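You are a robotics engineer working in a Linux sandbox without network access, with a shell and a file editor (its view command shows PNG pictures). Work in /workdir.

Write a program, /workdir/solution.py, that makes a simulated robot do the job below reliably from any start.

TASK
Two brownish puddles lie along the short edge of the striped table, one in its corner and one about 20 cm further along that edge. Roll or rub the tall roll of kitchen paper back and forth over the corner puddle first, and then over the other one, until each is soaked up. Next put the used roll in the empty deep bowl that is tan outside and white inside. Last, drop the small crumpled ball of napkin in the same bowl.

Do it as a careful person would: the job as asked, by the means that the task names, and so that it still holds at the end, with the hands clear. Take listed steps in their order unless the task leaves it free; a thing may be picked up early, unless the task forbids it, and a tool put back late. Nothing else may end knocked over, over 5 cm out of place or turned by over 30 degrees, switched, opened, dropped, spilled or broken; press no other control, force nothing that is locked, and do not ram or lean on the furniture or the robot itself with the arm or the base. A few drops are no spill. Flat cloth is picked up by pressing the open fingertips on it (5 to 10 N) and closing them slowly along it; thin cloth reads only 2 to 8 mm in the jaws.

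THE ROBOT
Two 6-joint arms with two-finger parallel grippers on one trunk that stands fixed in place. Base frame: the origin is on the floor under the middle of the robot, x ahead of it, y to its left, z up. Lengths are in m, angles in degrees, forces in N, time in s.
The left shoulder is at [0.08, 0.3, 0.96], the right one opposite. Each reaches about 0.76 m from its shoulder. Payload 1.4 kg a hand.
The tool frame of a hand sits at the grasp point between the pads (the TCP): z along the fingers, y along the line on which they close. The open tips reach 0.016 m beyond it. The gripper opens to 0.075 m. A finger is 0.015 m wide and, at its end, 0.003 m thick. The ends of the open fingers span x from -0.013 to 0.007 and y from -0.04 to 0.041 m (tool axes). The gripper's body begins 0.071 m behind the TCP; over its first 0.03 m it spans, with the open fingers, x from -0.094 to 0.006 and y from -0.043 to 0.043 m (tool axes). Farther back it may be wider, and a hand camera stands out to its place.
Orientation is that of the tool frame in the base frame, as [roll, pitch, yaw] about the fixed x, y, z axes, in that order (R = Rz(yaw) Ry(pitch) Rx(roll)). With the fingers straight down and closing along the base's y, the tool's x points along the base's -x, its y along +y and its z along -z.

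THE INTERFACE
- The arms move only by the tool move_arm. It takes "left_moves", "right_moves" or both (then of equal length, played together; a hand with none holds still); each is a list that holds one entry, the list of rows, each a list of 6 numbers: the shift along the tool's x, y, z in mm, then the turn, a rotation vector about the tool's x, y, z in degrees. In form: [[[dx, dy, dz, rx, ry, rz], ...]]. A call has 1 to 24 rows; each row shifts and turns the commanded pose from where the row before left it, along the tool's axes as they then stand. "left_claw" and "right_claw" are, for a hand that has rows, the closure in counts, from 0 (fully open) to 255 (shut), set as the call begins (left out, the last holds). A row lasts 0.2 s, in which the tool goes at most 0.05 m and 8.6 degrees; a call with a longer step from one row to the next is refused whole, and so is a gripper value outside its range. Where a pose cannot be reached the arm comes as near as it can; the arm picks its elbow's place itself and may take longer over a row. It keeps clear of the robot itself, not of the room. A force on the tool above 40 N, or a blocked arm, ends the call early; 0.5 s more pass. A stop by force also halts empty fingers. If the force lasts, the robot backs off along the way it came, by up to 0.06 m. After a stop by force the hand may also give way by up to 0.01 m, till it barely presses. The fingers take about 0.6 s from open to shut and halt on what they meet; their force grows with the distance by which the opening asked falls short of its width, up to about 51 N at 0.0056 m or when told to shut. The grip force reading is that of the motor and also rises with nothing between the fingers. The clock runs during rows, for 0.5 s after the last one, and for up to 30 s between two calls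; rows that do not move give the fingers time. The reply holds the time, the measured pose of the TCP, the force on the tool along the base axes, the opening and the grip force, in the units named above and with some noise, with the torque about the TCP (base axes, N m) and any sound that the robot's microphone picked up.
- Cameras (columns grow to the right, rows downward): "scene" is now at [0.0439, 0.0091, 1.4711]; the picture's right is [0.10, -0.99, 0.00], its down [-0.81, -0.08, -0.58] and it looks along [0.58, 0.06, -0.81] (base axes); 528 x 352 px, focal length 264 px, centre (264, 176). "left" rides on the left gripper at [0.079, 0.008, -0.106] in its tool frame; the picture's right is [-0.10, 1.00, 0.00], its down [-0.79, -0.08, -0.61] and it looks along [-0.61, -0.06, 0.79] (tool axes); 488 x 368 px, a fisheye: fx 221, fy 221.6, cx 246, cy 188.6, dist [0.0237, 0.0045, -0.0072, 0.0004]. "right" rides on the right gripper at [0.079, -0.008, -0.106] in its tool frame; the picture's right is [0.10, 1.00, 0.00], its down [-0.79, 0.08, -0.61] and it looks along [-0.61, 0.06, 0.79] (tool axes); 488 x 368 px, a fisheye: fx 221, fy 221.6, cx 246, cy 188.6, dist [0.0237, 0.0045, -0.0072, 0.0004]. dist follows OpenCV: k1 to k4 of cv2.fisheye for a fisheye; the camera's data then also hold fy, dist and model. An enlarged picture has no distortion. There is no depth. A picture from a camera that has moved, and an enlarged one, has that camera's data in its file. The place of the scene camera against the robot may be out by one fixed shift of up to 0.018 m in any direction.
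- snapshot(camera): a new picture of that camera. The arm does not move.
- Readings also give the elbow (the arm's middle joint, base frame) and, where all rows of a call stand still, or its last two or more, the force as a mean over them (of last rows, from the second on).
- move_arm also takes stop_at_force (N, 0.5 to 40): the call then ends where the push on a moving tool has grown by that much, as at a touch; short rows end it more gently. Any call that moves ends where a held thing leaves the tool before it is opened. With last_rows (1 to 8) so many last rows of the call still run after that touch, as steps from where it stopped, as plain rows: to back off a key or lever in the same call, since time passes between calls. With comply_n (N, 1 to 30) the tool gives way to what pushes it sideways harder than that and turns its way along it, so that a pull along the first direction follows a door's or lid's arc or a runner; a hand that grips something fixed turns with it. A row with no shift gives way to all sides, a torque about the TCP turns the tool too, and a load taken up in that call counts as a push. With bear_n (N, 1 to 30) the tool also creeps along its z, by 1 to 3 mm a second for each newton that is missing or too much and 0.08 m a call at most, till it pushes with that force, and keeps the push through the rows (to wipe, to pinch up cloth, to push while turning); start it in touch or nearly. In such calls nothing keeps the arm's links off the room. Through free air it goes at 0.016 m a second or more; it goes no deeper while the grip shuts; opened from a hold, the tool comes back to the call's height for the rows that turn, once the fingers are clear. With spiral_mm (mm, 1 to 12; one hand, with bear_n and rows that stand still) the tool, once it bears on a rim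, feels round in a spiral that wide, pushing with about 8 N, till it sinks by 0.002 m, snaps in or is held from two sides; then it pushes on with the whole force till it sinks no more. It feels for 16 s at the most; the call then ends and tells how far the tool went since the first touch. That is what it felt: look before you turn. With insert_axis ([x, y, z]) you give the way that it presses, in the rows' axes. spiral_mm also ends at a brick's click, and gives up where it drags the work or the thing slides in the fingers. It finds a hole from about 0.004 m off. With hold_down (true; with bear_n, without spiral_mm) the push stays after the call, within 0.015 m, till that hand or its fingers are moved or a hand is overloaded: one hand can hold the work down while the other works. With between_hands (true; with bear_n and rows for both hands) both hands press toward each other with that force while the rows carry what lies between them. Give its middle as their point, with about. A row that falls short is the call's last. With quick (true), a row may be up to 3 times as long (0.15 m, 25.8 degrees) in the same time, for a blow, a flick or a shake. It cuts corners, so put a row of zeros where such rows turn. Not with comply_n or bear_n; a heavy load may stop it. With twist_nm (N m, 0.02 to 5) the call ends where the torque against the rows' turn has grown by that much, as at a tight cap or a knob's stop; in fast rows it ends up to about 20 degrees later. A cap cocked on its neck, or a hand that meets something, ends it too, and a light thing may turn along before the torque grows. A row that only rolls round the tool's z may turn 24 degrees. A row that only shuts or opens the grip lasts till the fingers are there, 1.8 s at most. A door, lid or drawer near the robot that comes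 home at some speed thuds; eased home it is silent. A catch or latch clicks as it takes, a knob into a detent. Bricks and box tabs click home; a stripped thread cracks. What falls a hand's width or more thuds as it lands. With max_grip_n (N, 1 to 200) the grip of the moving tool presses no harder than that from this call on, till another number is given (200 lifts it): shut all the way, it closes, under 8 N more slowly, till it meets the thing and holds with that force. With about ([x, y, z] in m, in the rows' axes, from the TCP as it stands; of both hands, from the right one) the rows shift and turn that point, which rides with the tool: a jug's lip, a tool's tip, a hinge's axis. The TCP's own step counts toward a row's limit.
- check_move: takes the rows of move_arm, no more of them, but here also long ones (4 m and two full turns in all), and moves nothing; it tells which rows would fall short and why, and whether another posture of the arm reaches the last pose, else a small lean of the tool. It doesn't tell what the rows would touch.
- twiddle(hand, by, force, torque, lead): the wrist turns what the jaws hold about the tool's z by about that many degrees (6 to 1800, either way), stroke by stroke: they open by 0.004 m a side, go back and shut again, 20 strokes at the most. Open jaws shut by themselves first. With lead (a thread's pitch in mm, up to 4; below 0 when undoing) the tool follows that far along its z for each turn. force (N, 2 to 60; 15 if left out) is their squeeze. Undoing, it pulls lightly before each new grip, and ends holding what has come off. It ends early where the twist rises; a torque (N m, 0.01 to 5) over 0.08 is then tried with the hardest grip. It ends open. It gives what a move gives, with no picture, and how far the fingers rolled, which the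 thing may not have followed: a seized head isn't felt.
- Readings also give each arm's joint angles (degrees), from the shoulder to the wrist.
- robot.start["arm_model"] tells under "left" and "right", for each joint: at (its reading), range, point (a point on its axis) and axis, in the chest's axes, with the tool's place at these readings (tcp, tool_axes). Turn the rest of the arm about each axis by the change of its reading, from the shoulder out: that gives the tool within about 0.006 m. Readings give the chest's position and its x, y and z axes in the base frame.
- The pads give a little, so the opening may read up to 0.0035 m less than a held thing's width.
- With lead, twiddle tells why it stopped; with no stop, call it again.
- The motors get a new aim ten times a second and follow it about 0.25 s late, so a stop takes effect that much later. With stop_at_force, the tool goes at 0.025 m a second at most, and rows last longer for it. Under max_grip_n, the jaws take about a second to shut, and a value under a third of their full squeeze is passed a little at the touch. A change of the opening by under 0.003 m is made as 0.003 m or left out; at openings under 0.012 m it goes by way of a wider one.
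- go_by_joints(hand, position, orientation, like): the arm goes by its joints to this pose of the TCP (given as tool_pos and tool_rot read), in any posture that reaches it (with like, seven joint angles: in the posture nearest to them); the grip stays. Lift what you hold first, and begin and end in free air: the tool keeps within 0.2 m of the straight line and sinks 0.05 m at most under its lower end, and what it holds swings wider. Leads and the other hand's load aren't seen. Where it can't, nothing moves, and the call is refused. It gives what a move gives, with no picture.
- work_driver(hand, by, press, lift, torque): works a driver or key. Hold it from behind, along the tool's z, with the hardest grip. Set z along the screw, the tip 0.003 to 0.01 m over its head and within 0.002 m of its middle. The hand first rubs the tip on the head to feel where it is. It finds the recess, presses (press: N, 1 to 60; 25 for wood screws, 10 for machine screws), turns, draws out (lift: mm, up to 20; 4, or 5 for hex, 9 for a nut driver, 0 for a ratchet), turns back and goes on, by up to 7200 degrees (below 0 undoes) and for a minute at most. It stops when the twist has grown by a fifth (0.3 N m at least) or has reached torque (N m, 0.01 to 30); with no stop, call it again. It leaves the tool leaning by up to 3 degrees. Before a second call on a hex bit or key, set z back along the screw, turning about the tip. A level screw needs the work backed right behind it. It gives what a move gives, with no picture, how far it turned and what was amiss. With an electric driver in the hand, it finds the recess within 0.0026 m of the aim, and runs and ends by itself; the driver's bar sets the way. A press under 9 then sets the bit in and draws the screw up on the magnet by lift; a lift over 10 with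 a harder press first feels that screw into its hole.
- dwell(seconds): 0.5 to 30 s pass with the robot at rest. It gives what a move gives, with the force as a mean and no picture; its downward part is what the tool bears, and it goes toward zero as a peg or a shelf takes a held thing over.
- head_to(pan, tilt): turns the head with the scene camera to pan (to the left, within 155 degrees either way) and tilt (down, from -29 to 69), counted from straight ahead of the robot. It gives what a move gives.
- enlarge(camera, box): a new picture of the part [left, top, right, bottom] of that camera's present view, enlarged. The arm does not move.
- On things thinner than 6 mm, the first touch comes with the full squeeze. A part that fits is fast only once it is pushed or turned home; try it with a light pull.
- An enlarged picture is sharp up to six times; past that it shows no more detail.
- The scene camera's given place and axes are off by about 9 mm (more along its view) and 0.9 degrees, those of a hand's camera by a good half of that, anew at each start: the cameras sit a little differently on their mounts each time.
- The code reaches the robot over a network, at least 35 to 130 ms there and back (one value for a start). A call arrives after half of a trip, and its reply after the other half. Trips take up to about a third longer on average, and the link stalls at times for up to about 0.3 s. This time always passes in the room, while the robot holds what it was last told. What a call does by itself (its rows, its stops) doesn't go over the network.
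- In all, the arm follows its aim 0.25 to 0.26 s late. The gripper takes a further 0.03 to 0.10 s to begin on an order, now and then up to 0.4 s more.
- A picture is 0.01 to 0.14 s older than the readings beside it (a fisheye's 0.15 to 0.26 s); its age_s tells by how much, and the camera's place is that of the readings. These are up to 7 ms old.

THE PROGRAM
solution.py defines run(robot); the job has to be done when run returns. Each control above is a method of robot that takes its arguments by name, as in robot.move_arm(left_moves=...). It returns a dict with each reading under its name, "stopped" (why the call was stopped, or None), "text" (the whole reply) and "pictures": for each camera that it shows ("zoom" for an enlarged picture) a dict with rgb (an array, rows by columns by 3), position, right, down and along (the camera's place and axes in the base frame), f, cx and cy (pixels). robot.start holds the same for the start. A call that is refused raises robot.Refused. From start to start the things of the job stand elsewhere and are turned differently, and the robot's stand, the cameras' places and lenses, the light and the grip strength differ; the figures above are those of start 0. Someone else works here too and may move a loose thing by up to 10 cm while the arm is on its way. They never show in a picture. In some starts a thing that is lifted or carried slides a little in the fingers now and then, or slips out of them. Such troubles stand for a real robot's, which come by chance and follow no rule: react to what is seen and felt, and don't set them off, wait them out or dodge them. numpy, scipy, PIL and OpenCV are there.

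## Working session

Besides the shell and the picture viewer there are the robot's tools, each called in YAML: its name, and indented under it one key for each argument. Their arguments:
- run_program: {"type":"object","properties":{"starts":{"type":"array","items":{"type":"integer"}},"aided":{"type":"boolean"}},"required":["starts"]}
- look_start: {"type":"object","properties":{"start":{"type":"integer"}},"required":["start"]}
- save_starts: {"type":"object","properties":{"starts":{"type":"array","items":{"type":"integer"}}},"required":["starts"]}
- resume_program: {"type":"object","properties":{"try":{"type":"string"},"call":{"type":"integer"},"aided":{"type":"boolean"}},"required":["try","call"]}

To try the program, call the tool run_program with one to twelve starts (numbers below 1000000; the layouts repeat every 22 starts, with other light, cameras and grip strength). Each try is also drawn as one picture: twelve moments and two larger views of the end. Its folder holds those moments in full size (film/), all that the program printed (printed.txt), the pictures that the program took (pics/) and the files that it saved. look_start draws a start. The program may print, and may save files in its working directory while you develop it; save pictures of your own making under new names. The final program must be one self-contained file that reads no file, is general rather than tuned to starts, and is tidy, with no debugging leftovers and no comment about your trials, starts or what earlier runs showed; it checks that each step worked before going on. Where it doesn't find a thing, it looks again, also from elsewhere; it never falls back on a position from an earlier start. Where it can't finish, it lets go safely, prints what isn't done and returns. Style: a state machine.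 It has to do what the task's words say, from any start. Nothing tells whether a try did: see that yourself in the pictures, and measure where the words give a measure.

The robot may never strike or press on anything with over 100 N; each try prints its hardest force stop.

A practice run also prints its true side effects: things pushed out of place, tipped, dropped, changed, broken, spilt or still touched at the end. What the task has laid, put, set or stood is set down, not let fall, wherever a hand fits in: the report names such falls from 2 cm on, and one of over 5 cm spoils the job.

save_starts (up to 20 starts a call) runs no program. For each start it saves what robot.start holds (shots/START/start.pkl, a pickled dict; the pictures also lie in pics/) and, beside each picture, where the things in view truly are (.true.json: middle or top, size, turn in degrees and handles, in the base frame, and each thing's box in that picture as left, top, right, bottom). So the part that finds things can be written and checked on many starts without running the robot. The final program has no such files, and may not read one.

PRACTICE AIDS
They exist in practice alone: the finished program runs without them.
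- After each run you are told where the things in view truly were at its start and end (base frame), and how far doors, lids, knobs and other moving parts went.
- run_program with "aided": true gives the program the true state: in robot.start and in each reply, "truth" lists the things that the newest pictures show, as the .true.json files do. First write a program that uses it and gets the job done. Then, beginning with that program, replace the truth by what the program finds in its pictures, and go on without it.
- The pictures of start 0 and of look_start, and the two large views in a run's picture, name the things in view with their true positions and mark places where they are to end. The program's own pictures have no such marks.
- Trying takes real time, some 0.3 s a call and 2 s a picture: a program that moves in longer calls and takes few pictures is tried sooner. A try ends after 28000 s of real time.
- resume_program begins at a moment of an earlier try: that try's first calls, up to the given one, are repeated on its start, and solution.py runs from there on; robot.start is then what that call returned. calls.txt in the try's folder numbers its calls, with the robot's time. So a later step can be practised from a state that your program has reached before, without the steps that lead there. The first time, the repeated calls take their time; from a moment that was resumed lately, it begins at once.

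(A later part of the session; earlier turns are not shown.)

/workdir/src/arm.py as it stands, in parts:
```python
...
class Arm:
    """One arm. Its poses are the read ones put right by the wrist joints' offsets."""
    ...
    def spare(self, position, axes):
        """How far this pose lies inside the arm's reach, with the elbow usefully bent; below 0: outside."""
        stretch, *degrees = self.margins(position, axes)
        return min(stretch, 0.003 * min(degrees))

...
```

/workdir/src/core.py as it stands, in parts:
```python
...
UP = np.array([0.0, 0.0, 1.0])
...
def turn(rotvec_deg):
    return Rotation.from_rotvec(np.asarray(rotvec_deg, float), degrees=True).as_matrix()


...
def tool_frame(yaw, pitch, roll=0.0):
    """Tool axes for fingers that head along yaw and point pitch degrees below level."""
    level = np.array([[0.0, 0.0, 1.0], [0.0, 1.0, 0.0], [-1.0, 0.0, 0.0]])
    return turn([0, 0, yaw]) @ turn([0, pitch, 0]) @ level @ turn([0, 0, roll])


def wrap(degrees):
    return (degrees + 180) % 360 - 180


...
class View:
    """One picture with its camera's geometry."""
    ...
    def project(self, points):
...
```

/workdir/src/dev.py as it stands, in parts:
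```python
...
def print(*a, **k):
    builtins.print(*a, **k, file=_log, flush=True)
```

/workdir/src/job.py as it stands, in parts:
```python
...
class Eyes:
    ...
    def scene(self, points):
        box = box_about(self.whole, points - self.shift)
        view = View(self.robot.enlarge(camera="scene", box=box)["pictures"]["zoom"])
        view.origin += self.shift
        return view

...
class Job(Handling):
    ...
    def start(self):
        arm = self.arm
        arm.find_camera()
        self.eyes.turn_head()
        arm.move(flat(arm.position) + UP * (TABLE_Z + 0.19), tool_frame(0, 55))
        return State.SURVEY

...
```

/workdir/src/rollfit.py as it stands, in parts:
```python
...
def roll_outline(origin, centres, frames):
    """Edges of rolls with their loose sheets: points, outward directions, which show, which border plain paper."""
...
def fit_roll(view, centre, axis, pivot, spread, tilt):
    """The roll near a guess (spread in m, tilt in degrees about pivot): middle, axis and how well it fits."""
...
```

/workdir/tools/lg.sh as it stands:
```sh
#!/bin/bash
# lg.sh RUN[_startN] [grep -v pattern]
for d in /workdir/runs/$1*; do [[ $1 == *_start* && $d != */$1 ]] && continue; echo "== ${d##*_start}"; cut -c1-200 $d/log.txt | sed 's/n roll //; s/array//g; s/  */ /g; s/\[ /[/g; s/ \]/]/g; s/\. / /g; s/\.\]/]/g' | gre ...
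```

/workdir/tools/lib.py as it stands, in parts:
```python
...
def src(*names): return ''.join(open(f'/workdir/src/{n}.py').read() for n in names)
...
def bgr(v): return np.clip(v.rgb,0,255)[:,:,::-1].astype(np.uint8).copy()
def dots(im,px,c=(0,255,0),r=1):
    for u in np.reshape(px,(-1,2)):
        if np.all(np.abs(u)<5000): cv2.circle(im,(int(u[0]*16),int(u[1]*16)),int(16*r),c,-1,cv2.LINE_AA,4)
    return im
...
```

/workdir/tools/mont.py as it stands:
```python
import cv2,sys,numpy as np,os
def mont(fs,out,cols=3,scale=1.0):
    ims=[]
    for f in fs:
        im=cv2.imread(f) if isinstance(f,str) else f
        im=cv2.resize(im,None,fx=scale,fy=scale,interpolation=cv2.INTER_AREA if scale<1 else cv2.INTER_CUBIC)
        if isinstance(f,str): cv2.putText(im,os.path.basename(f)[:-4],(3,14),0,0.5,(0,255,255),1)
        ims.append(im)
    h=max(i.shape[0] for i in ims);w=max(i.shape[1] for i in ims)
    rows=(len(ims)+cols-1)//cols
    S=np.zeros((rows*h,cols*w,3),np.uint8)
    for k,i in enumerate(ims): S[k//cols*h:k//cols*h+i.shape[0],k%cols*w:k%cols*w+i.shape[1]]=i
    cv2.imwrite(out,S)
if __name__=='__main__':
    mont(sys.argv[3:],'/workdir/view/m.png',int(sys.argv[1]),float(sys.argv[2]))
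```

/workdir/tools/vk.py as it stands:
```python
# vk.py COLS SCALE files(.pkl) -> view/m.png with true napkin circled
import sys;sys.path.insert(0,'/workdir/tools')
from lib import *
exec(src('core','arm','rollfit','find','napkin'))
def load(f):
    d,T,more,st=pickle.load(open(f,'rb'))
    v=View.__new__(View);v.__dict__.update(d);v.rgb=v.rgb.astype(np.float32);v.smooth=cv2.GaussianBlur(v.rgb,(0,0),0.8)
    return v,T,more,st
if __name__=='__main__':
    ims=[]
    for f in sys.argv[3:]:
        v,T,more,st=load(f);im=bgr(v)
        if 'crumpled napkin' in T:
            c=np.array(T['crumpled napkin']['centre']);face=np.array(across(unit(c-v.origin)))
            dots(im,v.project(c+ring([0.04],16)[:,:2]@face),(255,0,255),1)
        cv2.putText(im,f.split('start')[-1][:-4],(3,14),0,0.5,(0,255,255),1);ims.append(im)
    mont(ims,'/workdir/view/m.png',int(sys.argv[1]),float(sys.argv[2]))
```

View /workdir/start0/pics/000_scene.png

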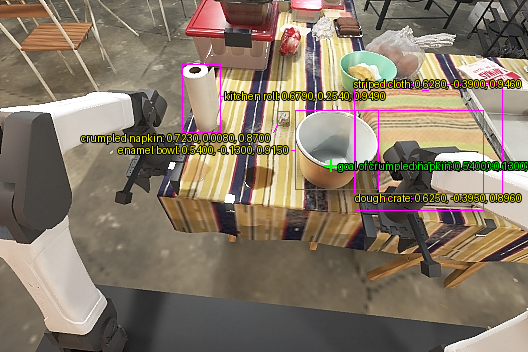

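```bash
cd /workdir; tools/lg.sh 020_start12 'napkin[?!]|see bowl|standing|study|puddles'; tools/lg.sh 020_start105 'napkin[?!]|see bowl|standing|study|puddles' | head -70; ls runs/020_start12 runs/020_start12/film
```

```text
== 12
START 0
SURVEY 3
 bowl [0.588 -0.247 0.85] 0.86 err [-2 -17]
 see roll [0.723 0.146 0.958] [-0.001 0.008 1] 0.48 err [-4 -18]
CALIBRATE 5
 see roll [0.723 0.146 0.958] [0.001 0.006 1] 0.47 err [-4 -18]
 shift [6.01 20.366 -8.739] cal -0.3 1.3
SURVEY 16
 bowl [0.582 -0.228 0.85] 0.87 err [-8 2]
 see roll [0.729 0.167 0.949] [-0.002 0.007 1] 0.47 err [2 3]
TAKE_ROLL 17
 plan [0.981 -0.193 0] [0 0 1] 18.0 0.002
 near [0.726 0.165 1.047] [-0.267 0.291 -0.001] 0.49
 near [0.725 0.163 1.047] [0.159 -0.458 -0.002] 0.48
 sunk [-1.4 -0.1 -5.7]
 true [0.727, 0.164, 0.949] tilt 0 in hand [76.7 1.3 29.8]
 hold [78.5 1.3 26] 0.052
 check hold 0.16 pitch 20 24 depth 24 27 err old [-2 -0] new [8 1]
REGRIP 42
 check hold 0.05 pitch 20 21 depth 24 22 err old [-2 1] new [2 6]
TAKE_ROLL 56
 plan [0.925 -0.38 0] [0 0 1] 36.0 0.002
 near [0.608 0.075 1.047] [-0.552 -0.259 -0.003] 0.4
 near [0.609 0.077 1.047] [-0.342 0.229 -0.001] 0.4
 sunk [2.8 0.4 -1.2]
 true [0.602, 0.079, 0.949] tilt 0 in hand [76.9 -1.2 43.1]
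 hold [72.5 0 49.5] 0.0507
 check hold 0.26 pitch 37 50 depth 20 24 err old [8 -2] new [29 -11]
RUB 81
 check hold 0.25 pitch 37 50 depth 20 24 err old [8 0] new [27 -6]
 touched -0.0018 -0.002
CHECK_PUDDLE 107
 wet 0 0.87 []
RUB 109
 check hold 0.2 pitch 37 50 depth 20 24 err old [7 -6] new [24 -17]
 touched 0.0003 0.006
CHECK_PUDDLE 132
 wet 0 1.0 []
RAKE 135
 rake [0 0.06 0 0.079 0.009 0.058]
 check hold 0.27 pitch 37 50 depth 20 23 err old [7 -6] new [21 -13]
 ~ 143 IN HAND [77 -1 43] -> [78 3 41] tilt 37 gap 0.0507
 ~ 148 napkin moved [752 -33 870] -> [721 -23 871] tilt 3 gap 0.0507
 ~ 151 napkin moved [721 -23 871] -> [703 -16 871] tilt 4 gap 0.0507
 ~ 153 napkin moved [703 -16 871] -> [688 -10 870] tilt 0 gap 0.0507
RAKE 157
 ~ 159 IN HAND [78 3 41] -> [76 -2 42] tilt 2 gap 0.0507
 rake [0 0.06 0 0.106 0.009 0.048]
 check hold 0.25 pitch 37 50 depth 20 23 err old [7 -6] new [24 -15]
 ~ 169 IN HAND [76 -2 42] -> [79 3 42] tilt 23 gap 0.0507
 ~ 173 napkin moved [688 -10 870] -> [660 -1 870] tilt 0 gap 0.0507
 ~ 174 napkin moved [660 -1 870] -> [643 6 870] tilt 1 gap 0.0507
 ~ 175 napkin moved [643 6 870] -> [621 15 870] tilt 2 gap 0.0507
RAKE 177
STOW_ROLL 179
 ~ 184 IN HAND [79 3 42] -> [78 -4 42] tilt 35 gap 0.0507
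 check hold 0.21 pitch 37 53 depth 20 22 err old [8 -3] new [23 -21]
 ~ 189 IN HAND [78 -4 42] -> [82 -2 36] tilt 26 gap 0.0507
 in bowl True 0.054
 true [0.548, -0.218, 0.997] tilt 25 in hand [84.3 -2.2 31.9]
 ~ 194 IN HAND [82 -2 36] -> [87 -0 32] tilt 27 gap 0.0507
STOW_ROLL 194
 check hold 0.15 pitch 37 52 depth 20 26 err old [13 -13] new [26 -27]
 in bowl True 0.051
 true [0.542, -0.217, 0.994] tilt 23 in hand [85 -2.9 30.3]
 ~ 204 l bowl moved [590 -230 915] -> [586 -225 915] tilt 0 gap 0.0507
STOW_ROLL 204
 check hold 0.15 pitch 37 53 depth 20 26 err old [14 -14] new [27 -28]
 in bowl True 0.05
 true [0.54, -0.215, 0.993] tilt 21 in hand [86.4 -2.7 28]
 ~ 215 l bowl moved [586 -225 915] -> [574 -216 915] tilt 0 gap 0.0507
STOW_ROLL 215
 check hold 0.15 pitch 37 50 depth 20 23 err old [17 -16] new [25 -32]
 ~ 220 IN HAND [87 -0 32] -> [91 -1 9] tilt 18 gap 0.0507
 in bowl True 0.116
 true [0.532, -0.196, 1.049] tilt 17 in hand [92.4 -1.7 7]
 ~ 225 IN HAND [91 -1 9] -> [97 -0 9] tilt 15 gap 0.0507
 ~ 225 l bowl moved [574 -216 915] -> [571 -208 915] tilt 0 gap 0.0507
STOW_ROLL 225
 check hold 0.11 pitch 37 50 depth 20 24 err old [32 -29] new [44 -41]
 ~ 230 IN HAND [97 -0 9] -> [94 -3 -3] tilt 13 gap 0.0507
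 ~ 230 l bowl moved [571 -208 915] -> [567 -205 915] tilt 0 gap 0.0507
 in bowl True 0.11
 true [0.514, -0.187, 1.042] tilt 13 in hand [94.8 -3.4 -6.1]
 ~ 235 IN HAND [94 -3 -3] -> [99 -2 -6] tilt 13 gap 0.0507
 ~ 235 l bowl moved [567 -205 915] -> [534 -191 915] tilt 0 gap 0.0507
STOW_ROLL 235
 check hold 0.22 pitch 37 42 depth 20 16 err old [45 -38] new [44 -58]
STOW_ROLL 237
 check hold 0.18 pitch 37 45 depth 20 22 err old [44 -39] new [42 -57]
 ~ 243 IN HAND [99 -2 -6] -> [96 -6 -32] tilt 28 gap 0.0503
 ~ 243 l bowl moved [534 -191 915] -> [481 -162 943] tilt 40 gap 0.0503
 in bowl True 0.05
 true [0.453, -0.16, 0.995] tilt 26 in hand [96 -6.3 -32.2]
 ~ 248 l bowl moved [481 -162 943] -> [530 -193 915] tilt 0 gap 0.0503
STOW_ROLL 248
 check hold 0.32 pitch 37 34 depth 20 24 err old [77 -20] new [79 5]
Not done: the roll is not in the bowl
Not done: the napkin is not in the bowl
== 105
START 0
SURVEY 3
 bowl [0.535 -0.225 0.85] 0.91 err [-5 5]
 see roll [0.712 -0.008 0.952] [-0.007 -0.003 1] 0.46 err [3 3]
CALIBRATE 5
 see roll [0.715 -0.008 0.95] [-0.001 -0.002 1] 0.44 err [6 3]
 shift [2.384 -5.434 -2.088] cal 7.4 -4.8
SURVEY 18
 bowl [0.536 -0.229 0.85] 0.87 err [-4 1]
 see roll [0.716 -0.014 0.95] [-0.009 -0.001 1] 0.44 err [7 -3]
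TAKE_ROLL 19
 plan [0.892 -0.453 0] [0 0 1] 12.0 0.002
 near [0.715 -0.011 1.049] [-0.045 0.483 -0.002] 0.49
 near [0.716 -0.011 1.05] [0.237 0.436 -0.002] 0.46
 sunk [-1.5 -0.2 -2.4]
 true [0.709, -0.011, 0.949] tilt 0 in hand [87.1 -2.9 17.7]
 hold [82.8 0.3 22.6] 0.0525
 check hold 0.2 pitch 15 11 depth 20 17 err old [8 1] new [2 -4]
REGRIP 48
 ~ 50 IN HAND [88 -5 18] -> [54 -5 22] tilt 1 gap 0.0525
 ~ 51 IN HAND [54 -5 22] -> [83 -5 20] tilt 2 gap 0.0525
 check hold 0.18 pitch 15 17 depth 20 20 err old [5 4] new [11 7]
TAKE_ROLL 64
 plan [0.896 -0.445 0] [0 0 1] 36.0 0.002
 near [0.577 0.062 1.047] [-0.133 0.815 -0.006] 0.37
 near [0.577 0.061 1.047] [0.301 0.989 -0.009] 0.4
 sunk [0.4 -1.2 1.3]
 true [0.571, 0.06, 0.949] tilt 0 in hand [75.8 -2 48.6]
 hold [73.9 1.3 52] 0.0505
 check hold 0.22 pitch 37 50 depth 17 22 err old [7 1] new [26 -14]
RUB 83
 check hold 0.23 pitch 37 51 depth 17 21 err old [7 2] new [31 -8]
 touched -0.0027 -0.002
CHECK_PUDDLE 110
 ~ 112 IN HAND [77 -3 46] -> [81 -3 49] tilt 1 gap 0.0498
 wet 0 1.0 []
RUB 112
 check hold 0.3 pitch 37 43 depth 17 14 err old [8 -1] new [19 -8]
 touched 0.0046 0.01
CHECK_PUDDLE 134
 wet 0 1.0 []
RAKE 136
 rake [20 0.06 0 0.046 0.009 0.054]
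 ~ 142 IN HAND [81 -3 49] -> [91 -4 49] tilt 27 gap 0.0498
 check hold 0.16 pitch 37 47 depth 17 22 err old [8 1] new [19 -9]
 ~ 152 IN HAND [91 -4 49] -> [80 -8 66] tilt 35 gap 0.0498
 ~ 157 napkin moved [692 -106 870] -> [675 -81 870] tilt 0 gap 0.0498
 ~ 159 napkin moved [675 -81 870] -> [662 -63 871] tilt 46 gap 0.0498
RAKE 159
 ~ 162 IN HAND [80 -8 66] -> [85 -3 65] tilt 7 gap 0.0495
 rake [0 0.06 0 0.073 0.009 0.046]
 check hold 0.03 pitch 37 42 depth 17 15 err old [-3 8] new [7 7]
 ~ 172 IN HAND [85 -3 65] -> [91 -4 62] tilt 31 gap 0.0495
 ~ 176 IN HAND [91 -4 62] -> [75 -5 78] tilt 37 gap 0.0495
RAKE 183
 rake [0 0.06 0 0.07 0.009 0.039]
 check hold 0.22 pitch 37 36 depth 17 6 err old [-16 17] new [-7 23]
 ~ 204 napkin moved [662 -63 871] -> [651 -56 871] tilt 46 gap 0.0495
RAKE 204
 rake [0 0.06 0 0.07 0.009 0.035]
 check hold 0.19 pitch 37 36 depth 17 7 err old [-17 17] new [-9 24]
TROUBLE Blocked('stopped in row 1 (left hand): the arm was blocked; the commanded pose is now the measured one') [0.66 -0.063 1.068] time_s: 217.5 left_tool_pos: [0.6397, -0.0691, 1.1053] left_tool
RAKE 220
 rake [0 0.06 0 0.07 0.009 0.035]
 ~ 227 IN HAND [75 -5 78] -> [81 -4 77] tilt 38 gap 0.0495
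 check hold 0.21 pitch 37 37 depth 17 6 err old [-16 17] new [-8 21]
 ~ 241 IN HAND [81 -4 77] -> [75 -5 78] tilt 30 gap 0.0495
RAKE 241
 rake [0 0.035 0 0.071 0.009 0.024]
runs/020_start12:
calls.txt
film
film.png
log.txt
pics
printed.txt
solution.py
v001_survey.pkl
v002_study.pkl
v003_study.pkl
v004_survey.pkl
v005_nap.pkl
v006_napz.pkl
v007_near.pkl
v008_near.pkl
v009_hold.pkl
v010_hold.pkl
v011_near.pkl
v012_near.pkl
v013_hold.pkl
v014_hold.pkl
v015_bowl.pkl
v016_wet.pkl
v017_hold.pkl
v018_bowl.pkl
v019_wet.pkl
v020_bowl.pkl
v021_nap.pkl
v022_napz.pkl
v023_hold.pkl
v024_bowl.pkl
v025_nap.pkl
v026_napz.pkl
v027_hold.pkl
v028_bowl.pkl
v029_nap.pkl
v030_napz.pkl
v031_hold.pkl
v032_bowl.pkl
v033_hold.pkl
v034_bowl.pkl
v035_hold.pkl
v036_bowl.pkl
v037_hold.pkl
v038_bowl.pkl
v039_hold.pkl
v040_bowl.pkl
v041_hold.pkl
v042_bowl.pkl
v043_hold.pkl
v044_bowl.pkl
v045_hold.pkl

runs/020_start12/film:
00_0s.png
01_16s.png
02_34s.png
03_50s.png
04_68s.png
05_86s.png
06_121s.png
07_148s.png
08_175s.png
09_205s.png
10_243s.png
11_272s.png
```

```bash
cd /workdir; python3 tools/vk.py 3 1.0 runs/020_start12/v007_near.pkl runs/020_start12/v011_near.pkl runs/020_start12/v012_near.pkl runs/020_start12/v013_hold.pkl runs/020_start12/v031_hold.pkl runs/020_start12/v032_bowl.pkl; cp view/m.png view/m1.png; cat tools/lib.py
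```

```text
import sys,time,pickle,json,glob,os;sys.path.insert(0,'/workdir/tools')
from mont import mont
import numpy as np,cv2
def src(*names): return ''.join(open(f'/workdir/src/{n}.py').read() for n in names)
def pic(path):
    d=json.load(open(path[:-4]+'.json'));d['rgb']=cv2.imread(path)[:,:,::-1].copy();return d
def bgr(v): return np.clip(v.rgb,0,255)[:,:,::-1].astype(np.uint8).copy()
def dots(im,px,c=(0,255,0),r=1):
    for u in np.reshape(px,(-1,2)):
        if np.all(np.abs(u)<5000): cv2.circle(im,(int(u[0]*16),int(u[1]*16)),int(16*r),c,-1,cv2.LINE_AA,4)
    return im
np.set_printoptions(precision=2,suppress=True,linewidth=200)
```

View /workdir/view/m1.png

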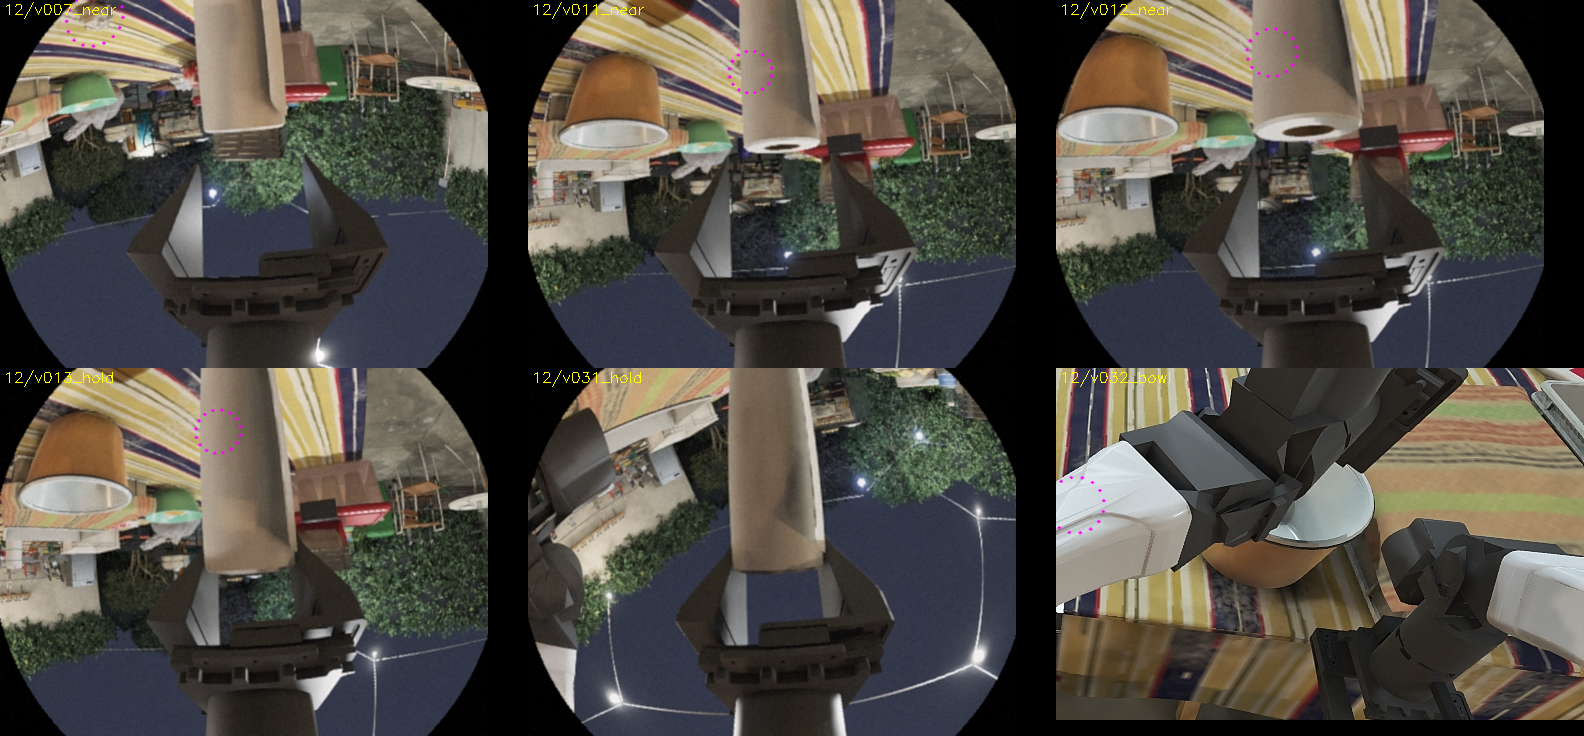

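View /workdir/runs/020_start12/film.png

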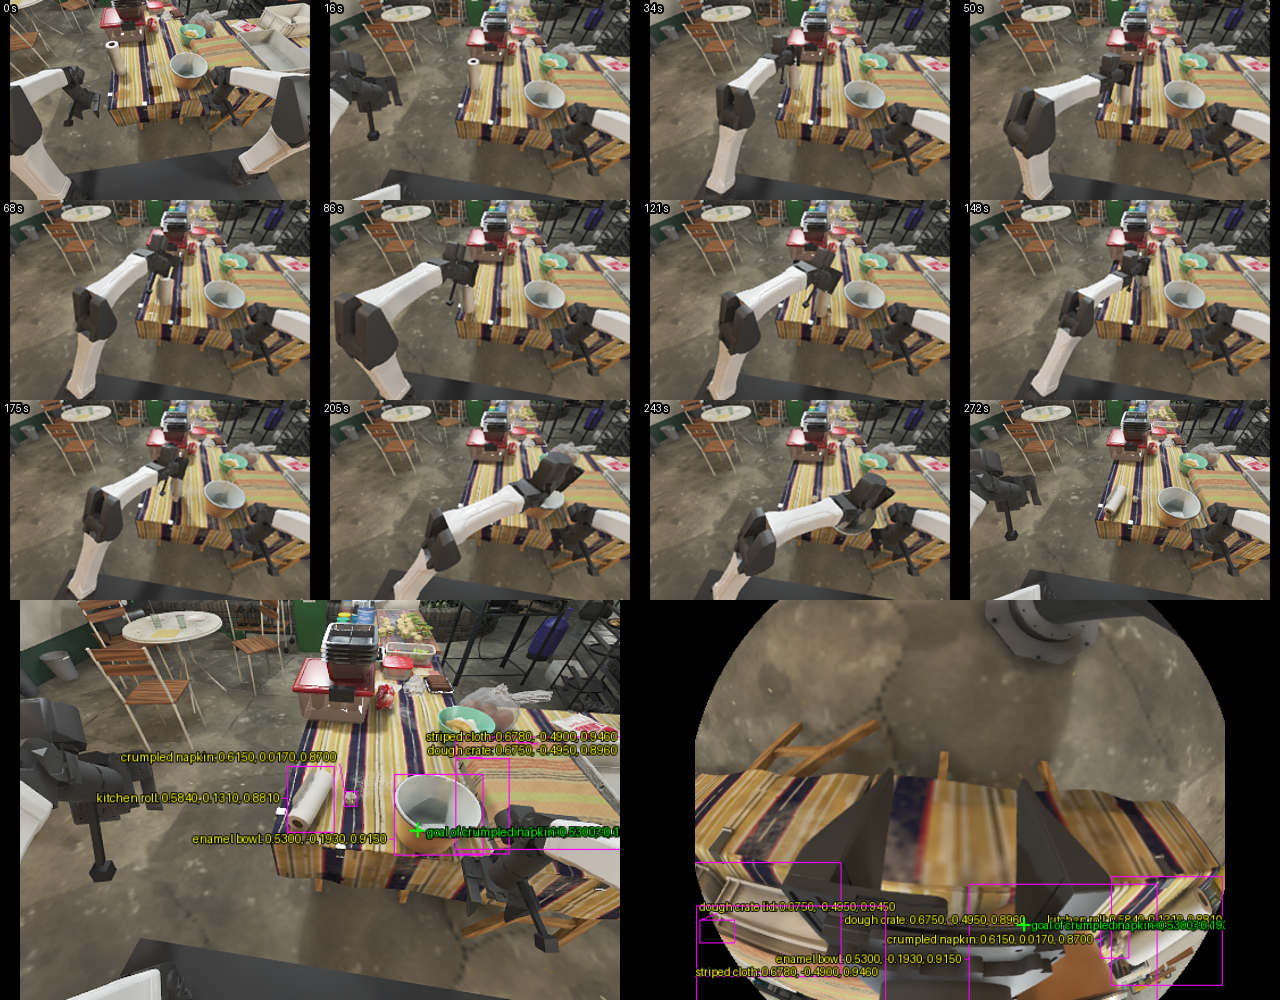

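```bash
cd /workdir; cat > /tmp/a.py <<'E'
import sys;sys.path.insert(0,'/workdir/tools')
from vk import *
exec(src('hands'))
class R: pass
r=R(); r.start=pickle.load(open('shots/0/start.pkl','rb'))
print([ (round(a),round(b)) for a,b in r.start['arm_model']['left']['range']])
arm=Arm(r,'left')
print('reach by height, pitch')
for h in (0.03,0.185,0.25,0.34):
    row=[]
    for p in (-10,0,10,20,30,36,45,60,75,90,110):
        rs=[x for x in np.arange(0.3,0.85,0.003) if arm.spare(np.array([0.06+x,0.3,0.85+h]),tool_frame(0,p))>0.004]
        row.append((p,round(max(rs),3) if rs else None))
    print(h,row)
v,T,more,st=load('runs/020_start12/v007_near.pkl');print(T['kitchen roll'])
for s in range(22):
    t={x['name']:x for x in json.load(open(glob.glob(f'shots/{s}/pics/*scene.true.json')[0]))} if 0 else None
print(os.listdir('shots/0'),os.listdir('shots/0/pics'))
E
python3 /tmp/a.py; head -c 600 shots/0/pics/*scene.true.json; tools/lg.sh 020_start10 'napkin[?!]|see bowl|standing|study|puddles' | sed -n 8,50p
```

```text
[(-148, 173), (-88, 118), (0, 0), (2, 175), (-88, 88), (2, 178), (-118, 118)]
reach by height, pitch
0.03 [(-10, np.float64(0.759)), (0, np.float64(0.759)), (10, np.float64(0.75)), (20, np.float64(0.729)), (30, np.float64(0.699)), (36, np.float64(0.678)), (45, np.float64(0.645)), (60, np.float64(0.579)), (75, np.float64(0.513)), (90, np.float64(0.45)), (110, np.float64(0.324))]
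0.185 [(-10, np.float64(0.759)), (0, np.float64(0.747)), (10, np.float64(0.723)), (20, np.float64(0.69)), (30, np.float64(0.648)), (36, np.float64(0.621)), (45, np.float64(0.576)), (60, np.float64(0.498)), (75, np.float64(0.408)), (90, None), (110, None)]
0.25 [(-10, np.float64(0.744)), (0, np.float64(0.726)), (10, np.float64(0.696)), (20, np.float64(0.657)), (30, np.float64(0.606)), (36, np.float64(0.576)), (45, np.float64(0.525)), (60, np.float64(0.438)), (75, None), (90, None), (110, None)]
0.34 [(-10, np.float64(0.708)), (0, np.float64(0.678)), (10, np.float64(0.636)), (20, np.float64(0.585)), (30, np.float64(0.522)), (36, np.float64(0.48)), (45, np.float64(0.414)), (60, None), (75, None), (90, None), (110, None)]
{'name': 'kitchen roll', 'centre': [0.727, 0.164, 0.949], 'size': [0.068, 0.068, 0.198], 'yaw': -162.0, 'tilt': 0, 'foot_top_z': [0.85, 1.048]}
['start.pkl', 'pics'] ['000_scene.png', '000_left.json', '000_left.png', '000_scene.json', '000_scene.true.json', '000_right.true.json', '000_right.png', '000_left.true.json', '000_right.json']
{"time_s": 0.0, "things": [{"name": "kitchen roll", "centre": [0.679, 0.254, 0.949], "size": [0.068, 0.068, 0.198], "yaw": 12.0, "tilt": 0, "foot_top_z": [0.85, 1.048], "box": [182, 64, 220, 132]}, {"name": "enamel bowl", "centre": [0.54, -0.13, 0.915], "size": [0.2, 0.195, 0.13], "yaw": -90.0, "tilt": 0, "foot_top_z": [0.85, 0.98], "box": [295, 110, 378, 189]}, {"name": "crumpled napkin", "centre": [0.723, 0.008, 0.87], "size": [0.05, 0.04, 0.04], "yaw": -10.0, "tilt": 0, "foot_top_z": [0.85, 0.89], "box": [277, 111, 289, 125]}, {"name": "dough crate", "centre": [0.625, -0.395, 0.896], "size" shift [9.1 8.557 0.003] cal -0.6 1.6
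SURVEY 17
 bowl [0.589 -0.129 0.85] 0.91 err [-1 1]
 see roll [0.789 0.127 0.951] [-0.006 0.01 1] 0.5 err [-4 1]
TAKE_ROLL 18
 plan [0.974 -0.228 0] [0 0 1] -8.0 0.002
 near [0.791 0.123 1.049] [-0.346 1.117 -0.012] 0.38
 near [0.793 0.121 1.05] [-0.075 0.681 -0.004] 0.46
 sunk [0.4 0.1 -0.1]
 true [0.793, 0.126, 0.949] tilt 0 in hand [90.2 4.5 -14.5]
 hold [88.7 -0.2 -13.8] 0.0532
 check hold 0.23 pitch -7 -8 depth 16 14 err old [-0 -4] new [-1 -12]
REGRIP 44
 check hold 0.26 pitch -7 -7 depth 16 15 err old [2 -3] new [7 -10]
 ~ 50 IN HAND [93 4 -15] -> [89 2 -17] tilt 1 gap 0.0529
TAKE_ROLL 60
 plan [0.97 -0.243 0] [0 0 1] 36.0 0.002
 near [0.607 0.165 1.047] [-0.311 0.769 -0.006] 0.45
 near [0.607 0.165 1.048] [-0.174 0.046 -0] 0.48
 sunk [-0.5 0.2 0.9]
 true [0.604, 0.166, 0.949] tilt 0 in hand [74.4 -0.1 50.8]
 hold [75.3 0.6 51.6] 0.0529
 check hold 0.21 pitch 36 49 depth 16 19 err old [1 -1] new [19 -10]
RUB 81
 check hold 0.31 pitch 36 53 depth 16 21 err old [1 -0] new [30 -4]
 touched -0.0012 0.002
CHECK_PUDDLE 106
 wet 0 1.0 []
RUB 108
 check hold 0.28 pitch 36 33 depth 16 15 err old [3 -3] new [-2 -2]
 touched 0.0003 0.006
CHECK_PUDDLE 132
 wet 43 1.0 [([24., -39])]
RUB 134
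 check hold 0.3 pitch 36 35 depth 16 16 err old [3 -3] new [2 -6]
 ~ 143 IN HAND [75 2 51] -> [79 2 48] tilt 1 gap 0.0502
 touched 0.001 0.006
CHECK_PUDDLE 148
 wet 0 1.0 []
RAKE 151
 lookout [0.569 0.292 1.11] [0.719 -0.01 -0.695] 152 173 68
 rake [20 0.06 -15 0.032 0.009 0.054]
 ~ 160 IN HAND [79 2 48] -> [84 4 38] tilt 39 gap 0.0502
```

```bash
cd /workdir; cat > /tmp/a.py <<'E'
import sys;sys.path.insert(0,'/workdir/tools')
from vk import *
for s in range(40):
    t={x['name']:x for x in json.load(open(f'shots/{s}/pics/000_scene.true.json'))['things']}
    if s>=22: continue
    def rr(n):
        if n not in t: return 'hidden'
        c=np.array(t[n]['centre'][:2]); return f"{c[0]:.2f},{c[1]:+.2f} L{np.linalg.norm(c-[0.06,0.3]):.2f} R{np.linalg.norm(c-[0.06,-0.3]):.2f}"
    print(s,'roll',rr('kitchen roll'),t['kitchen roll']['yaw'],'| bowl',rr('enamel bowl'),'| nap',rr('crumpled napkin'))
E
python3 /tmp/a.py;  tools/lg.sh 020_start10 'napkin[?!]|see bowl|standing|study|puddles' | sed -n 51,66p; grep -v '^ *$' runs/020_start10/printed.txt | head -20
```

```text
0 roll 0.68,+0.25 L0.62 R0.83 12.0 | bowl 0.54,-0.13 L0.64 R0.51 | nap 0.72,+0.01 L0.72 R0.73
1 roll 0.71,+0.10 L0.68 R0.76 -30.0 | bowl 0.54,-0.13 L0.64 R0.51 | nap 0.69,-0.03 L0.71 R0.69
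2 roll 0.73,+0.14 L0.69 R0.80 65.0 | bowl 0.54,-0.18 L0.68 R0.49 | nap 0.64,+0.12 L0.61 R0.72
3 roll 0.60,+0.13 L0.57 R0.70 99.0 | bowl 0.54,-0.18 L0.68 R0.49 | nap 0.64,-0.02 L0.66 R0.65
4 roll 0.58,+0.14 L0.54 R0.68 99.0 | bowl 0.54,-0.13 L0.64 R0.51 | nap 0.63,+0.03 L0.63 R0.66
5 roll 0.62,+0.14 L0.59 R0.72 132.0 | bowl 0.49,-0.18 L0.64 R0.45 | nap 0.56,+0.01 L0.58 R0.59
6 roll 0.75,+0.14 L0.71 R0.82 3.0 | bowl 0.54,-0.18 L0.68 R0.49 | nap 0.63,+0.03 L0.63 R0.66
7 roll 0.64,+0.20 L0.58 R0.76 -46.0 | bowl 0.49,-0.18 L0.64 R0.45 | nap 0.62,-0.13 L0.71 R0.59
8 roll 0.62,+0.16 L0.58 R0.73 138.0 | bowl 0.49,-0.13 L0.61 R0.46 | nap 0.59,+0.03 L0.60 R0.62
9 roll 0.78,+0.10 L0.75 R0.83 -36.0 | bowl 0.59,-0.18 L0.72 R0.54 | nap 0.70,-0.01 L0.71 R0.70
10 roll 0.79,+0.13 L0.75 R0.85 -104.0 | bowl 0.59,-0.13 L0.68 R0.56 | nap 0.76,-0.06 L0.78 R0.74
11 roll 0.80,+0.10 L0.76 R0.84 114.0 | bowl 0.59,-0.23 L0.75 R0.53 | nap 0.76,-0.16 L0.84 R0.71
12 roll 0.73,+0.16 L0.68 R0.81 -162.0 | bowl 0.59,-0.23 L0.75 R0.53 | nap 0.75,-0.03 L0.77 R0.74
13 roll 0.71,+0.21 L0.65 R0.82 4.0 | bowl 0.49,-0.13 L0.61 R0.46 | nap 0.63,+0.04 L0.63 R0.66
14 roll 0.68,+0.05 L0.67 R0.71 -60.0 | bowl 0.59,-0.18 L0.72 R0.54 | nap 0.76,+0.04 L0.75 R0.78
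15 roll 0.68,+0.07 L0.66 R0.72 -152.0 | bowl 0.49,-0.18 L0.64 R0.45 | nap 0.67,-0.03 L0.70 R0.67
16 roll 0.68,+0.09 L0.65 R0.73 101.0 | bowl 0.54,-0.18 L0.68 R0.49 | nap 0.59,+0.04 L0.59 R0.63
17 roll 0.71,-0.01 L0.72 R0.71 28.0 | bowl 0.54,-0.23 L0.72 R0.49 | nap 0.69,-0.11 L0.75 R0.66
18 roll 0.71,-0.01 L0.72 R0.71 112.0 | bowl 0.54,-0.23 L0.72 R0.49 | nap 0.69,-0.12 L0.75 R0.65
19 roll 0.80,+0.12 L0.76 R0.85 96.0 | bowl 0.59,-0.13 L0.68 R0.56 | nap 0.68,+0.05 L0.67 R0.71
20 roll 0.65,+0.20 L0.60 R0.77 -54.0 | bowl 0.54,-0.13 L0.64 R0.51 | nap 0.67,+0.09 L0.64 R0.72
21 roll 0.73,-0.03 L0.74 R0.72 -171.0 | bowl 0.59,-0.18 L0.72 R0.54 | nap 0.64,-0.01 L0.66 R0.65
 check hold 0.21 pitch 36 32 depth 16 16 err old [8 -11] new [1 -13]
 ~ 170 napkin moved [758 -59 870] -> [726 -34 870] tilt 0 gap 0.05
 ~ 172 IN HAND [84 4 38] -> [83 -0 41] tilt 27 gap 0.05
 ~ 172 napkin moved [726 -34 870] -> [711 -13 874] tilt 34 gap 0.05
 ~ 173 napkin moved [711 -13 874] -> [700 0 871] tilt 46 gap 0.05
 ~ 175 napkin moved [700 0 871] -> [687 23 869] tilt 92 gap 0.05
RAKE 175
 rake [20 0.06 -30 0.049 0.009 0.045]
 tight way 0.034 0.036
 ~ 185 IN HAND [83 -0 41] -> [220 48 185] tilt 90 gap 0.0
TROUBLE Lost() [0.622 0.105 1.141] time_s: 184.6 left_tool_pos: [0.6222, 0.1051, 1.1386] left_tool_rot: [-161.4, 74.9, 157.7] left_ft_force: [0.3, -0.2, -0.4] left_ft_torque: [0.0, 0.0,
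SURVEY 188
 bowl [0.589 -0.128 0.85] 0.92 err [-1 2]
 roll in bowl [0.545 -0.052 0.946] [-0.372 0.644 0.669] 0.6 err [-196 -100]
 see roll [0.614 -0.059 0.947] [-0.014 0.009 1] 0.06 err [-127 -107]
 lying [0.768 0.045 0.884] [-0.891 0.454 0] 0.98 err [27 -3]
```

```bash
cd /workdir; cat /tmp/h.py; grep -n "yaw" tools/t*.py | grep -i -E "flap|frame|turn" | head; ls runs/020*/*hold.pkl | wc -l; ls runs/020*/*near.pkl | wc -l
cat > /tmp/f.py <<'E'
import sys;sys.path.insert(0,'/workdir/tools')
from vk import *
for d in sorted(glob.glob('runs/020*')):
    out=[]
    for f in sorted(glob.glob(d+'/*study.pkl')+glob.glob(d+'/*near.pkl')):
        v,T,more,st=load(f);c,a,q=fit_roll(v,*more);fr=fit_roll.last[1][0]
        t=T['kitchen roll']
        ang=np.degrees(np.arctan2(fr[1,0],fr[0,0]))
        view_dir=np.degrees(np.arctan2(*(c-v.origin)[1::-1]))
        out.append(f"{f[-9:-7]} {wrap(ang-t['yaw']):.0f}({wrap(t['yaw']-view_dir):.0f},{q:.2f})")
    print(d[9:],' '.join(out))
E
time python3 /tmp/f.py
```

```text
import sys;sys.path.insert(0,'/workdir/tools')
from vk import *
from multiprocessing import Pool
def squashed(v,p,A,sy,sx,axis):
    y=A[:,1];x=unit(np.cross(y,axis));S=np.eye(3)+(sy-1)*np.outer(y,y)+(sx-1)*np.outer(x,x)
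    w=copy(v);w.origin=p+np.linalg.solve(S,v.origin-p);w.axes=S@v.axes;return w,S
def job(a):
    f,sy,sx=a
    v,T,more,st=load(f);p,A=st['pose'];w,S=squashed(v,p,A,sy,sx,more[1])
    c,ax,q=fit_roll(w,*more);t=np.array(T['kitchen roll']['centre'])
    return q,*((p+S@(c-p)-t)@A*1000),*((more[0]-t)@A*1000)
fs=[]
for s,k in ((12,2),(12,4),(17,3),(103,2),(1,3),(7,2),(21,4),(104,3),(101,2),(102,3),(100,3),(10,3)):
    g=sorted(glob.glob(f'/workdir/runs/020_start{s}/*_hold.pkl'));fs.append(g[min(k,len(g)-1)])
if __name__=='__main__':
  print(os.cpu_count())
  with Pool(8) as P:
    for sy in (0.72,0.76,0.8,0.85):
        for sx in (1.0,1.1,1.2):
            r=np.array(P.map(job,[(f,sy,sx) for f in fs]));print(sy,sx,r[:,0].mean().round(3),'mean',r[:,1:4].mean(0),'sd',r[:,1:4].std(0),'old',r[:,4:].mean(0),r[:,4:].std(0))
tools/t10.py:12:    print(s,wrap(T['yaw']-47),round(tot.max(),1),FLAP_WAYS[tot>tot.max()-2])
tools/t4.py:16:    e1=turn([0,0,yaw])[:,0];e1=unit(e1-ax*(ax@e1));e2=np.cross(ax,e1)
113
40
start1 st -102(-12,0.41) st -104(-12,0.42) _n -105(-9,0.50) _n -60(-8,0.51) _n -104(-16,0.39) _n -52(-15,0.51)
start10 st -30(-91,0.39) st -37(-91,0.34) _n -62(-87,0.38) _n -103(-87,0.46) _n -59(-85,0.45) _n -98(-85,0.48)
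start100 st 101(-150,0.42) st 49(-150,0.39) _n 108(-147,0.49) _n 115(-148,0.49) _n 161(-149,0.39) _n 140(-148,0.48)
start101 st -117(17,0.43) st -117(16,0.45) _n -120(17,0.52) _n -65(19,0.43) _n -45(17,0.51) _n -126(18,0.42)
start102 st -100(-37,0.39) st -100(-37,0.36) _n -100(-34,0.33) _n -99(-32,0.29)
start103 st 27(-127,0.39) st 26(-128,0.40) st 27(-128,0.40) st 27(-129,0.41) st 26(-127,0.39) st 27(-129,0.41) _n 114(-127,0.52) _n 98(-128,0.49)
start104 st -28(122,0.35) st 136(123,0.34) _n -108(124,0.50) _n -106(125,0.53)
start105 st -158(58,0.37) st -158(56,0.37) _n -117(55,0.49) _n -92(56,0.46) _n -160(56,0.37) _n 124(58,0.40)
start12 st 135(-151,0.39) st 49(-150,0.41) _n 45(-148,0.49) _n 115(-149,0.48) _n 50(-153,0.40) _n 128(-153,0.40)
start17 st -88(60,0.36) st -157(56,0.37) _n -78(55,0.47) _n -122(56,0.47) _n -105(58,0.46) _n -92(59,0.44)
start21 st -121(-144,0.28) st 109(-146,0.37) _n 84(-142,0.51) _n 97(-141,0.44) _n -117(-143,0.40) _n 105(-143,0.43)
start7 st -103(-35,0.36) st -107(-36,0.36) _n -108(-33,0.46) _n -103(-32,0.47)
real	0m34.733s
user	0m33.634s
sys	0m2.043s
```

```bash
cd /workdir; cat tools/t10.py | head -20; cat > /tmp/f.py <<'E'
import sys;sys.path.insert(0,'/workdir/tools')
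from vk import *
ims=[]
for s in (1,10,100,101,103,104,105,12,17,21,7,102):
    f=sorted(glob.glob(f'runs/020_start{s}/*study.pkl'))[1]
    v,T,more,st=load(f);c,a,q=fit_roll(v,*more);C,F=fit_roll.last
    im=bgr(v);t=T['kitchen roll']
    P,O,free,plain=roll_outline(v.origin,C,F)
    dots(im,v.project(P[0][free[0]]),(0,255,0),0.8)
    P,O,free,plain=roll_outline(v.origin,C,turn([0,0,t['yaw']-47])[None])
    dots(im,v.project(P[0][64:80]),(255,0,255),0.8)
    im=im[:230,150:350][::-1,::-1].copy();cv2.putText(im,str(s),(3,14),0,0.5,(0,255,255),1)
    ims.append(im)
mont(ims,'view/m.png',6,1.35)
E
python3 /tmp/f.py
```

```text
from lib import *
exec(src('core','arm','rollfit'))
im=np.full((11*70,1000,3),255,np.uint8)
for s in range(11):
    D=pickle.load(open(f'/workdir/runs/006_start{s}/data.pkl','rb'));T=D['truth']['kitchen roll'];c0=np.array(T['centre'])
    tot=0
    for v,tilt,col in [(View(D['roll']),.7,(255,0,0))]+[(View(h[0]),4,(0,170,0)) for h in D['hand']]:
        c,ax,val=fit_roll(v,c0,UP,c0,0.015,tilt);sc=flap_scores(v,c,ax);tot=tot+sc
        cv2.polylines(im,[np.column_stack([(FLAP_WAYS+180)*1000/360,s*70+40-sc*3]).astype(np.int32)],False,col)
    cv2.polylines(im,[np.column_stack([(FLAP_WAYS+180)*1000/360,s*70+40-tot*3]).astype(np.int32)],False,(0,0,0),2)
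    x=int((wrap(T['yaw']-47)+180)*1000/360);cv2.line(im,(x,s*70),(x,s*70+60),(0,0,255),2)
    print(s,wrap(T['yaw']-47),round(tot.max(),1),FLAP_WAYS[tot>tot.max()-2])
cv2.imwrite('/workdir/view/m.png',im)
```

View /workdir/view/m.png

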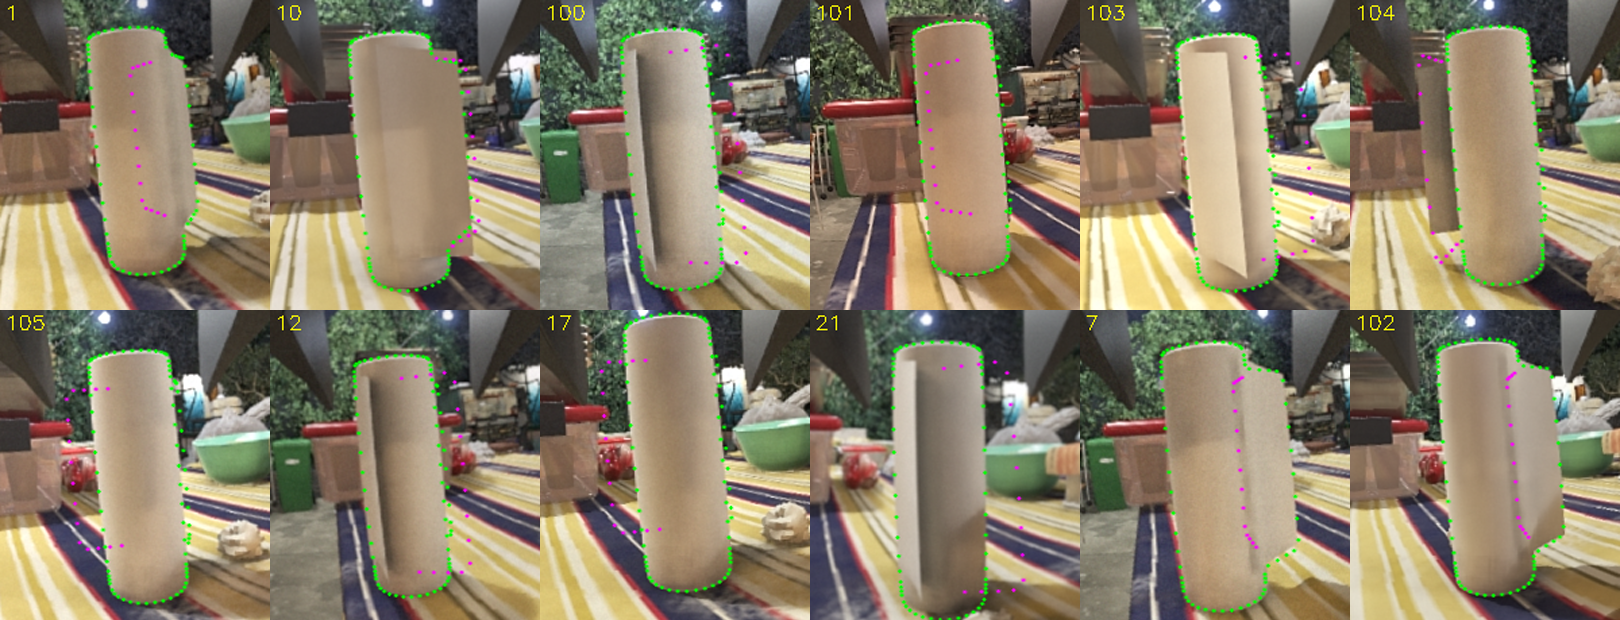

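```bash
cd /workdir; cat > /tmp/prep.py <<'E'
import sys;sys.path.insert(0,'/workdir/tools')
from vk import *
from multiprocessing import Pool
def pack(v): d=dict(vars(v)); d['rgb']=v.rgb.astype(np.uint8); del d['smooth']; return d
def one(d):
    out=[]
    if os.path.exists(d+'/data.pkl'):
        D=pickle.load(open(d+'/data.pkl','rb'));T=D['truth']['kitchen roll'];c0=np.array(T['centre'])
        for v,tilt,tag in [(View(D['roll']),.7,'scene')]+[(View(h[0]),4,'study') for h in D['hand']]:
            c,a,q=fit_roll(v,c0,UP,c0,0.015,tilt);out.append((tag,pack(v),c,a,T['yaw']))
        return d,out
    for f in sorted(glob.glob(d+'/*study.pkl')+glob.glob(d+'/*near.pkl')):
        v,T,more,st=load(f)
        if 'kitchen roll' not in T or T['kitchen roll']['tilt']>2 or len(more)!=5: continue
        c,a,q=fit_roll(v,*more);out.append((f[:-4].split('_')[-1],pack(v),c,a,T['kitchen roll']['yaw']))
    return d,out
if __name__=='__main__':
    with Pool(2) as P: r=P.map(one,sorted(glob.glob('runs/006*')+glob.glob('runs/019*')+glob.glob('runs/020*')))
    pickle.dump(r,open('/tmp/flapdata.pkl','wb'));print([(d[5:],len(o)) for d,o in r])
E
time python3 /tmp/prep.py; grep -n "def flap_scores" -A32 src/rollfit_old.py | head -50
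```

```text
[('006_start0', 3), ('006_start1', 3), ('006_start10', 3), ('006_start2', 3), ('006_start3', 3), ('006_start4', 3), ('006_start5', 3), ('006_start6', 3), ('006_start7', 3), ('006_start8', 3), ('006_start9', 3), ('019_start1', 0), ('019_start10', 0), ('019_start12', 0), ('019_start14', 0), ('019_start17', 0), ('019_start18', 0), ('019_start21', 0), ('019_start7', 0), ('020_start1', 6), ('020_start10', 6), ('020_start100', 6), ('020_start101', 6), ('020_start102', 4), ('020_start103', 8), ('020_start104', 4), ('020_start105', 6), ('020_start12', 6), ('020_start17', 6), ('020_start21', 6), ('020_start7', 4)]
137:def flap_scores(view, centre, axis):
138-    """How well the picture bears out each way (FLAP_WAYS) in which an upright roll's loose sheet may point."""
139-    angles = np.radians(FLAP_WAYS) - np.arctan2(FLAP_WIDTH, FLAP_OUT)
140-    side = np.column_stack([np.cos(angles), np.sin(angles), 0 * angles])
141-    side = unit(side - np.outer(side @ axis, axis))
142-    frames = np.stack([side, np.cross(axis, side), axis + 0 * side], 1)
143-    eye = (frames @ (view.origin - centre))[:, None]
144-    flap, outward = flap_outline(eye)
145-    clearance, behind = beside_body(eye, flap)
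146-    pixels, out = view.outline(centre + flap @ frames, outward @ frames)
147-    edge = np.max([contrast(view.colours(pixels + (k + 1.5) * out), view.colours(pixels + (k - 1.5) * out))
148-                   for k in (-1.5, 0, 1.5)], 0)
149-    rough = contrast(view.colours(pixels - 4 * out), view.colours(pixels - 7 * out))
150-    against_room = saturate(edge, 0.25) * view.colours(pixels - 3 * out, paper_map(view)) - saturate(rough, 0.2) - 0.25
151-    against_body = saturate(edge, 0.08) - saturate(rough, 0.08) - 0.25
152-    scores = np.where(clearance > 0.003, against_room, np.where((clearance < -0.004) & ~behind, against_body, 0))
153-    return (scores * view.shows(pixels)).sum(1)
real	0m36.985s
user	1m0.292s
sys	0m3.259s
```

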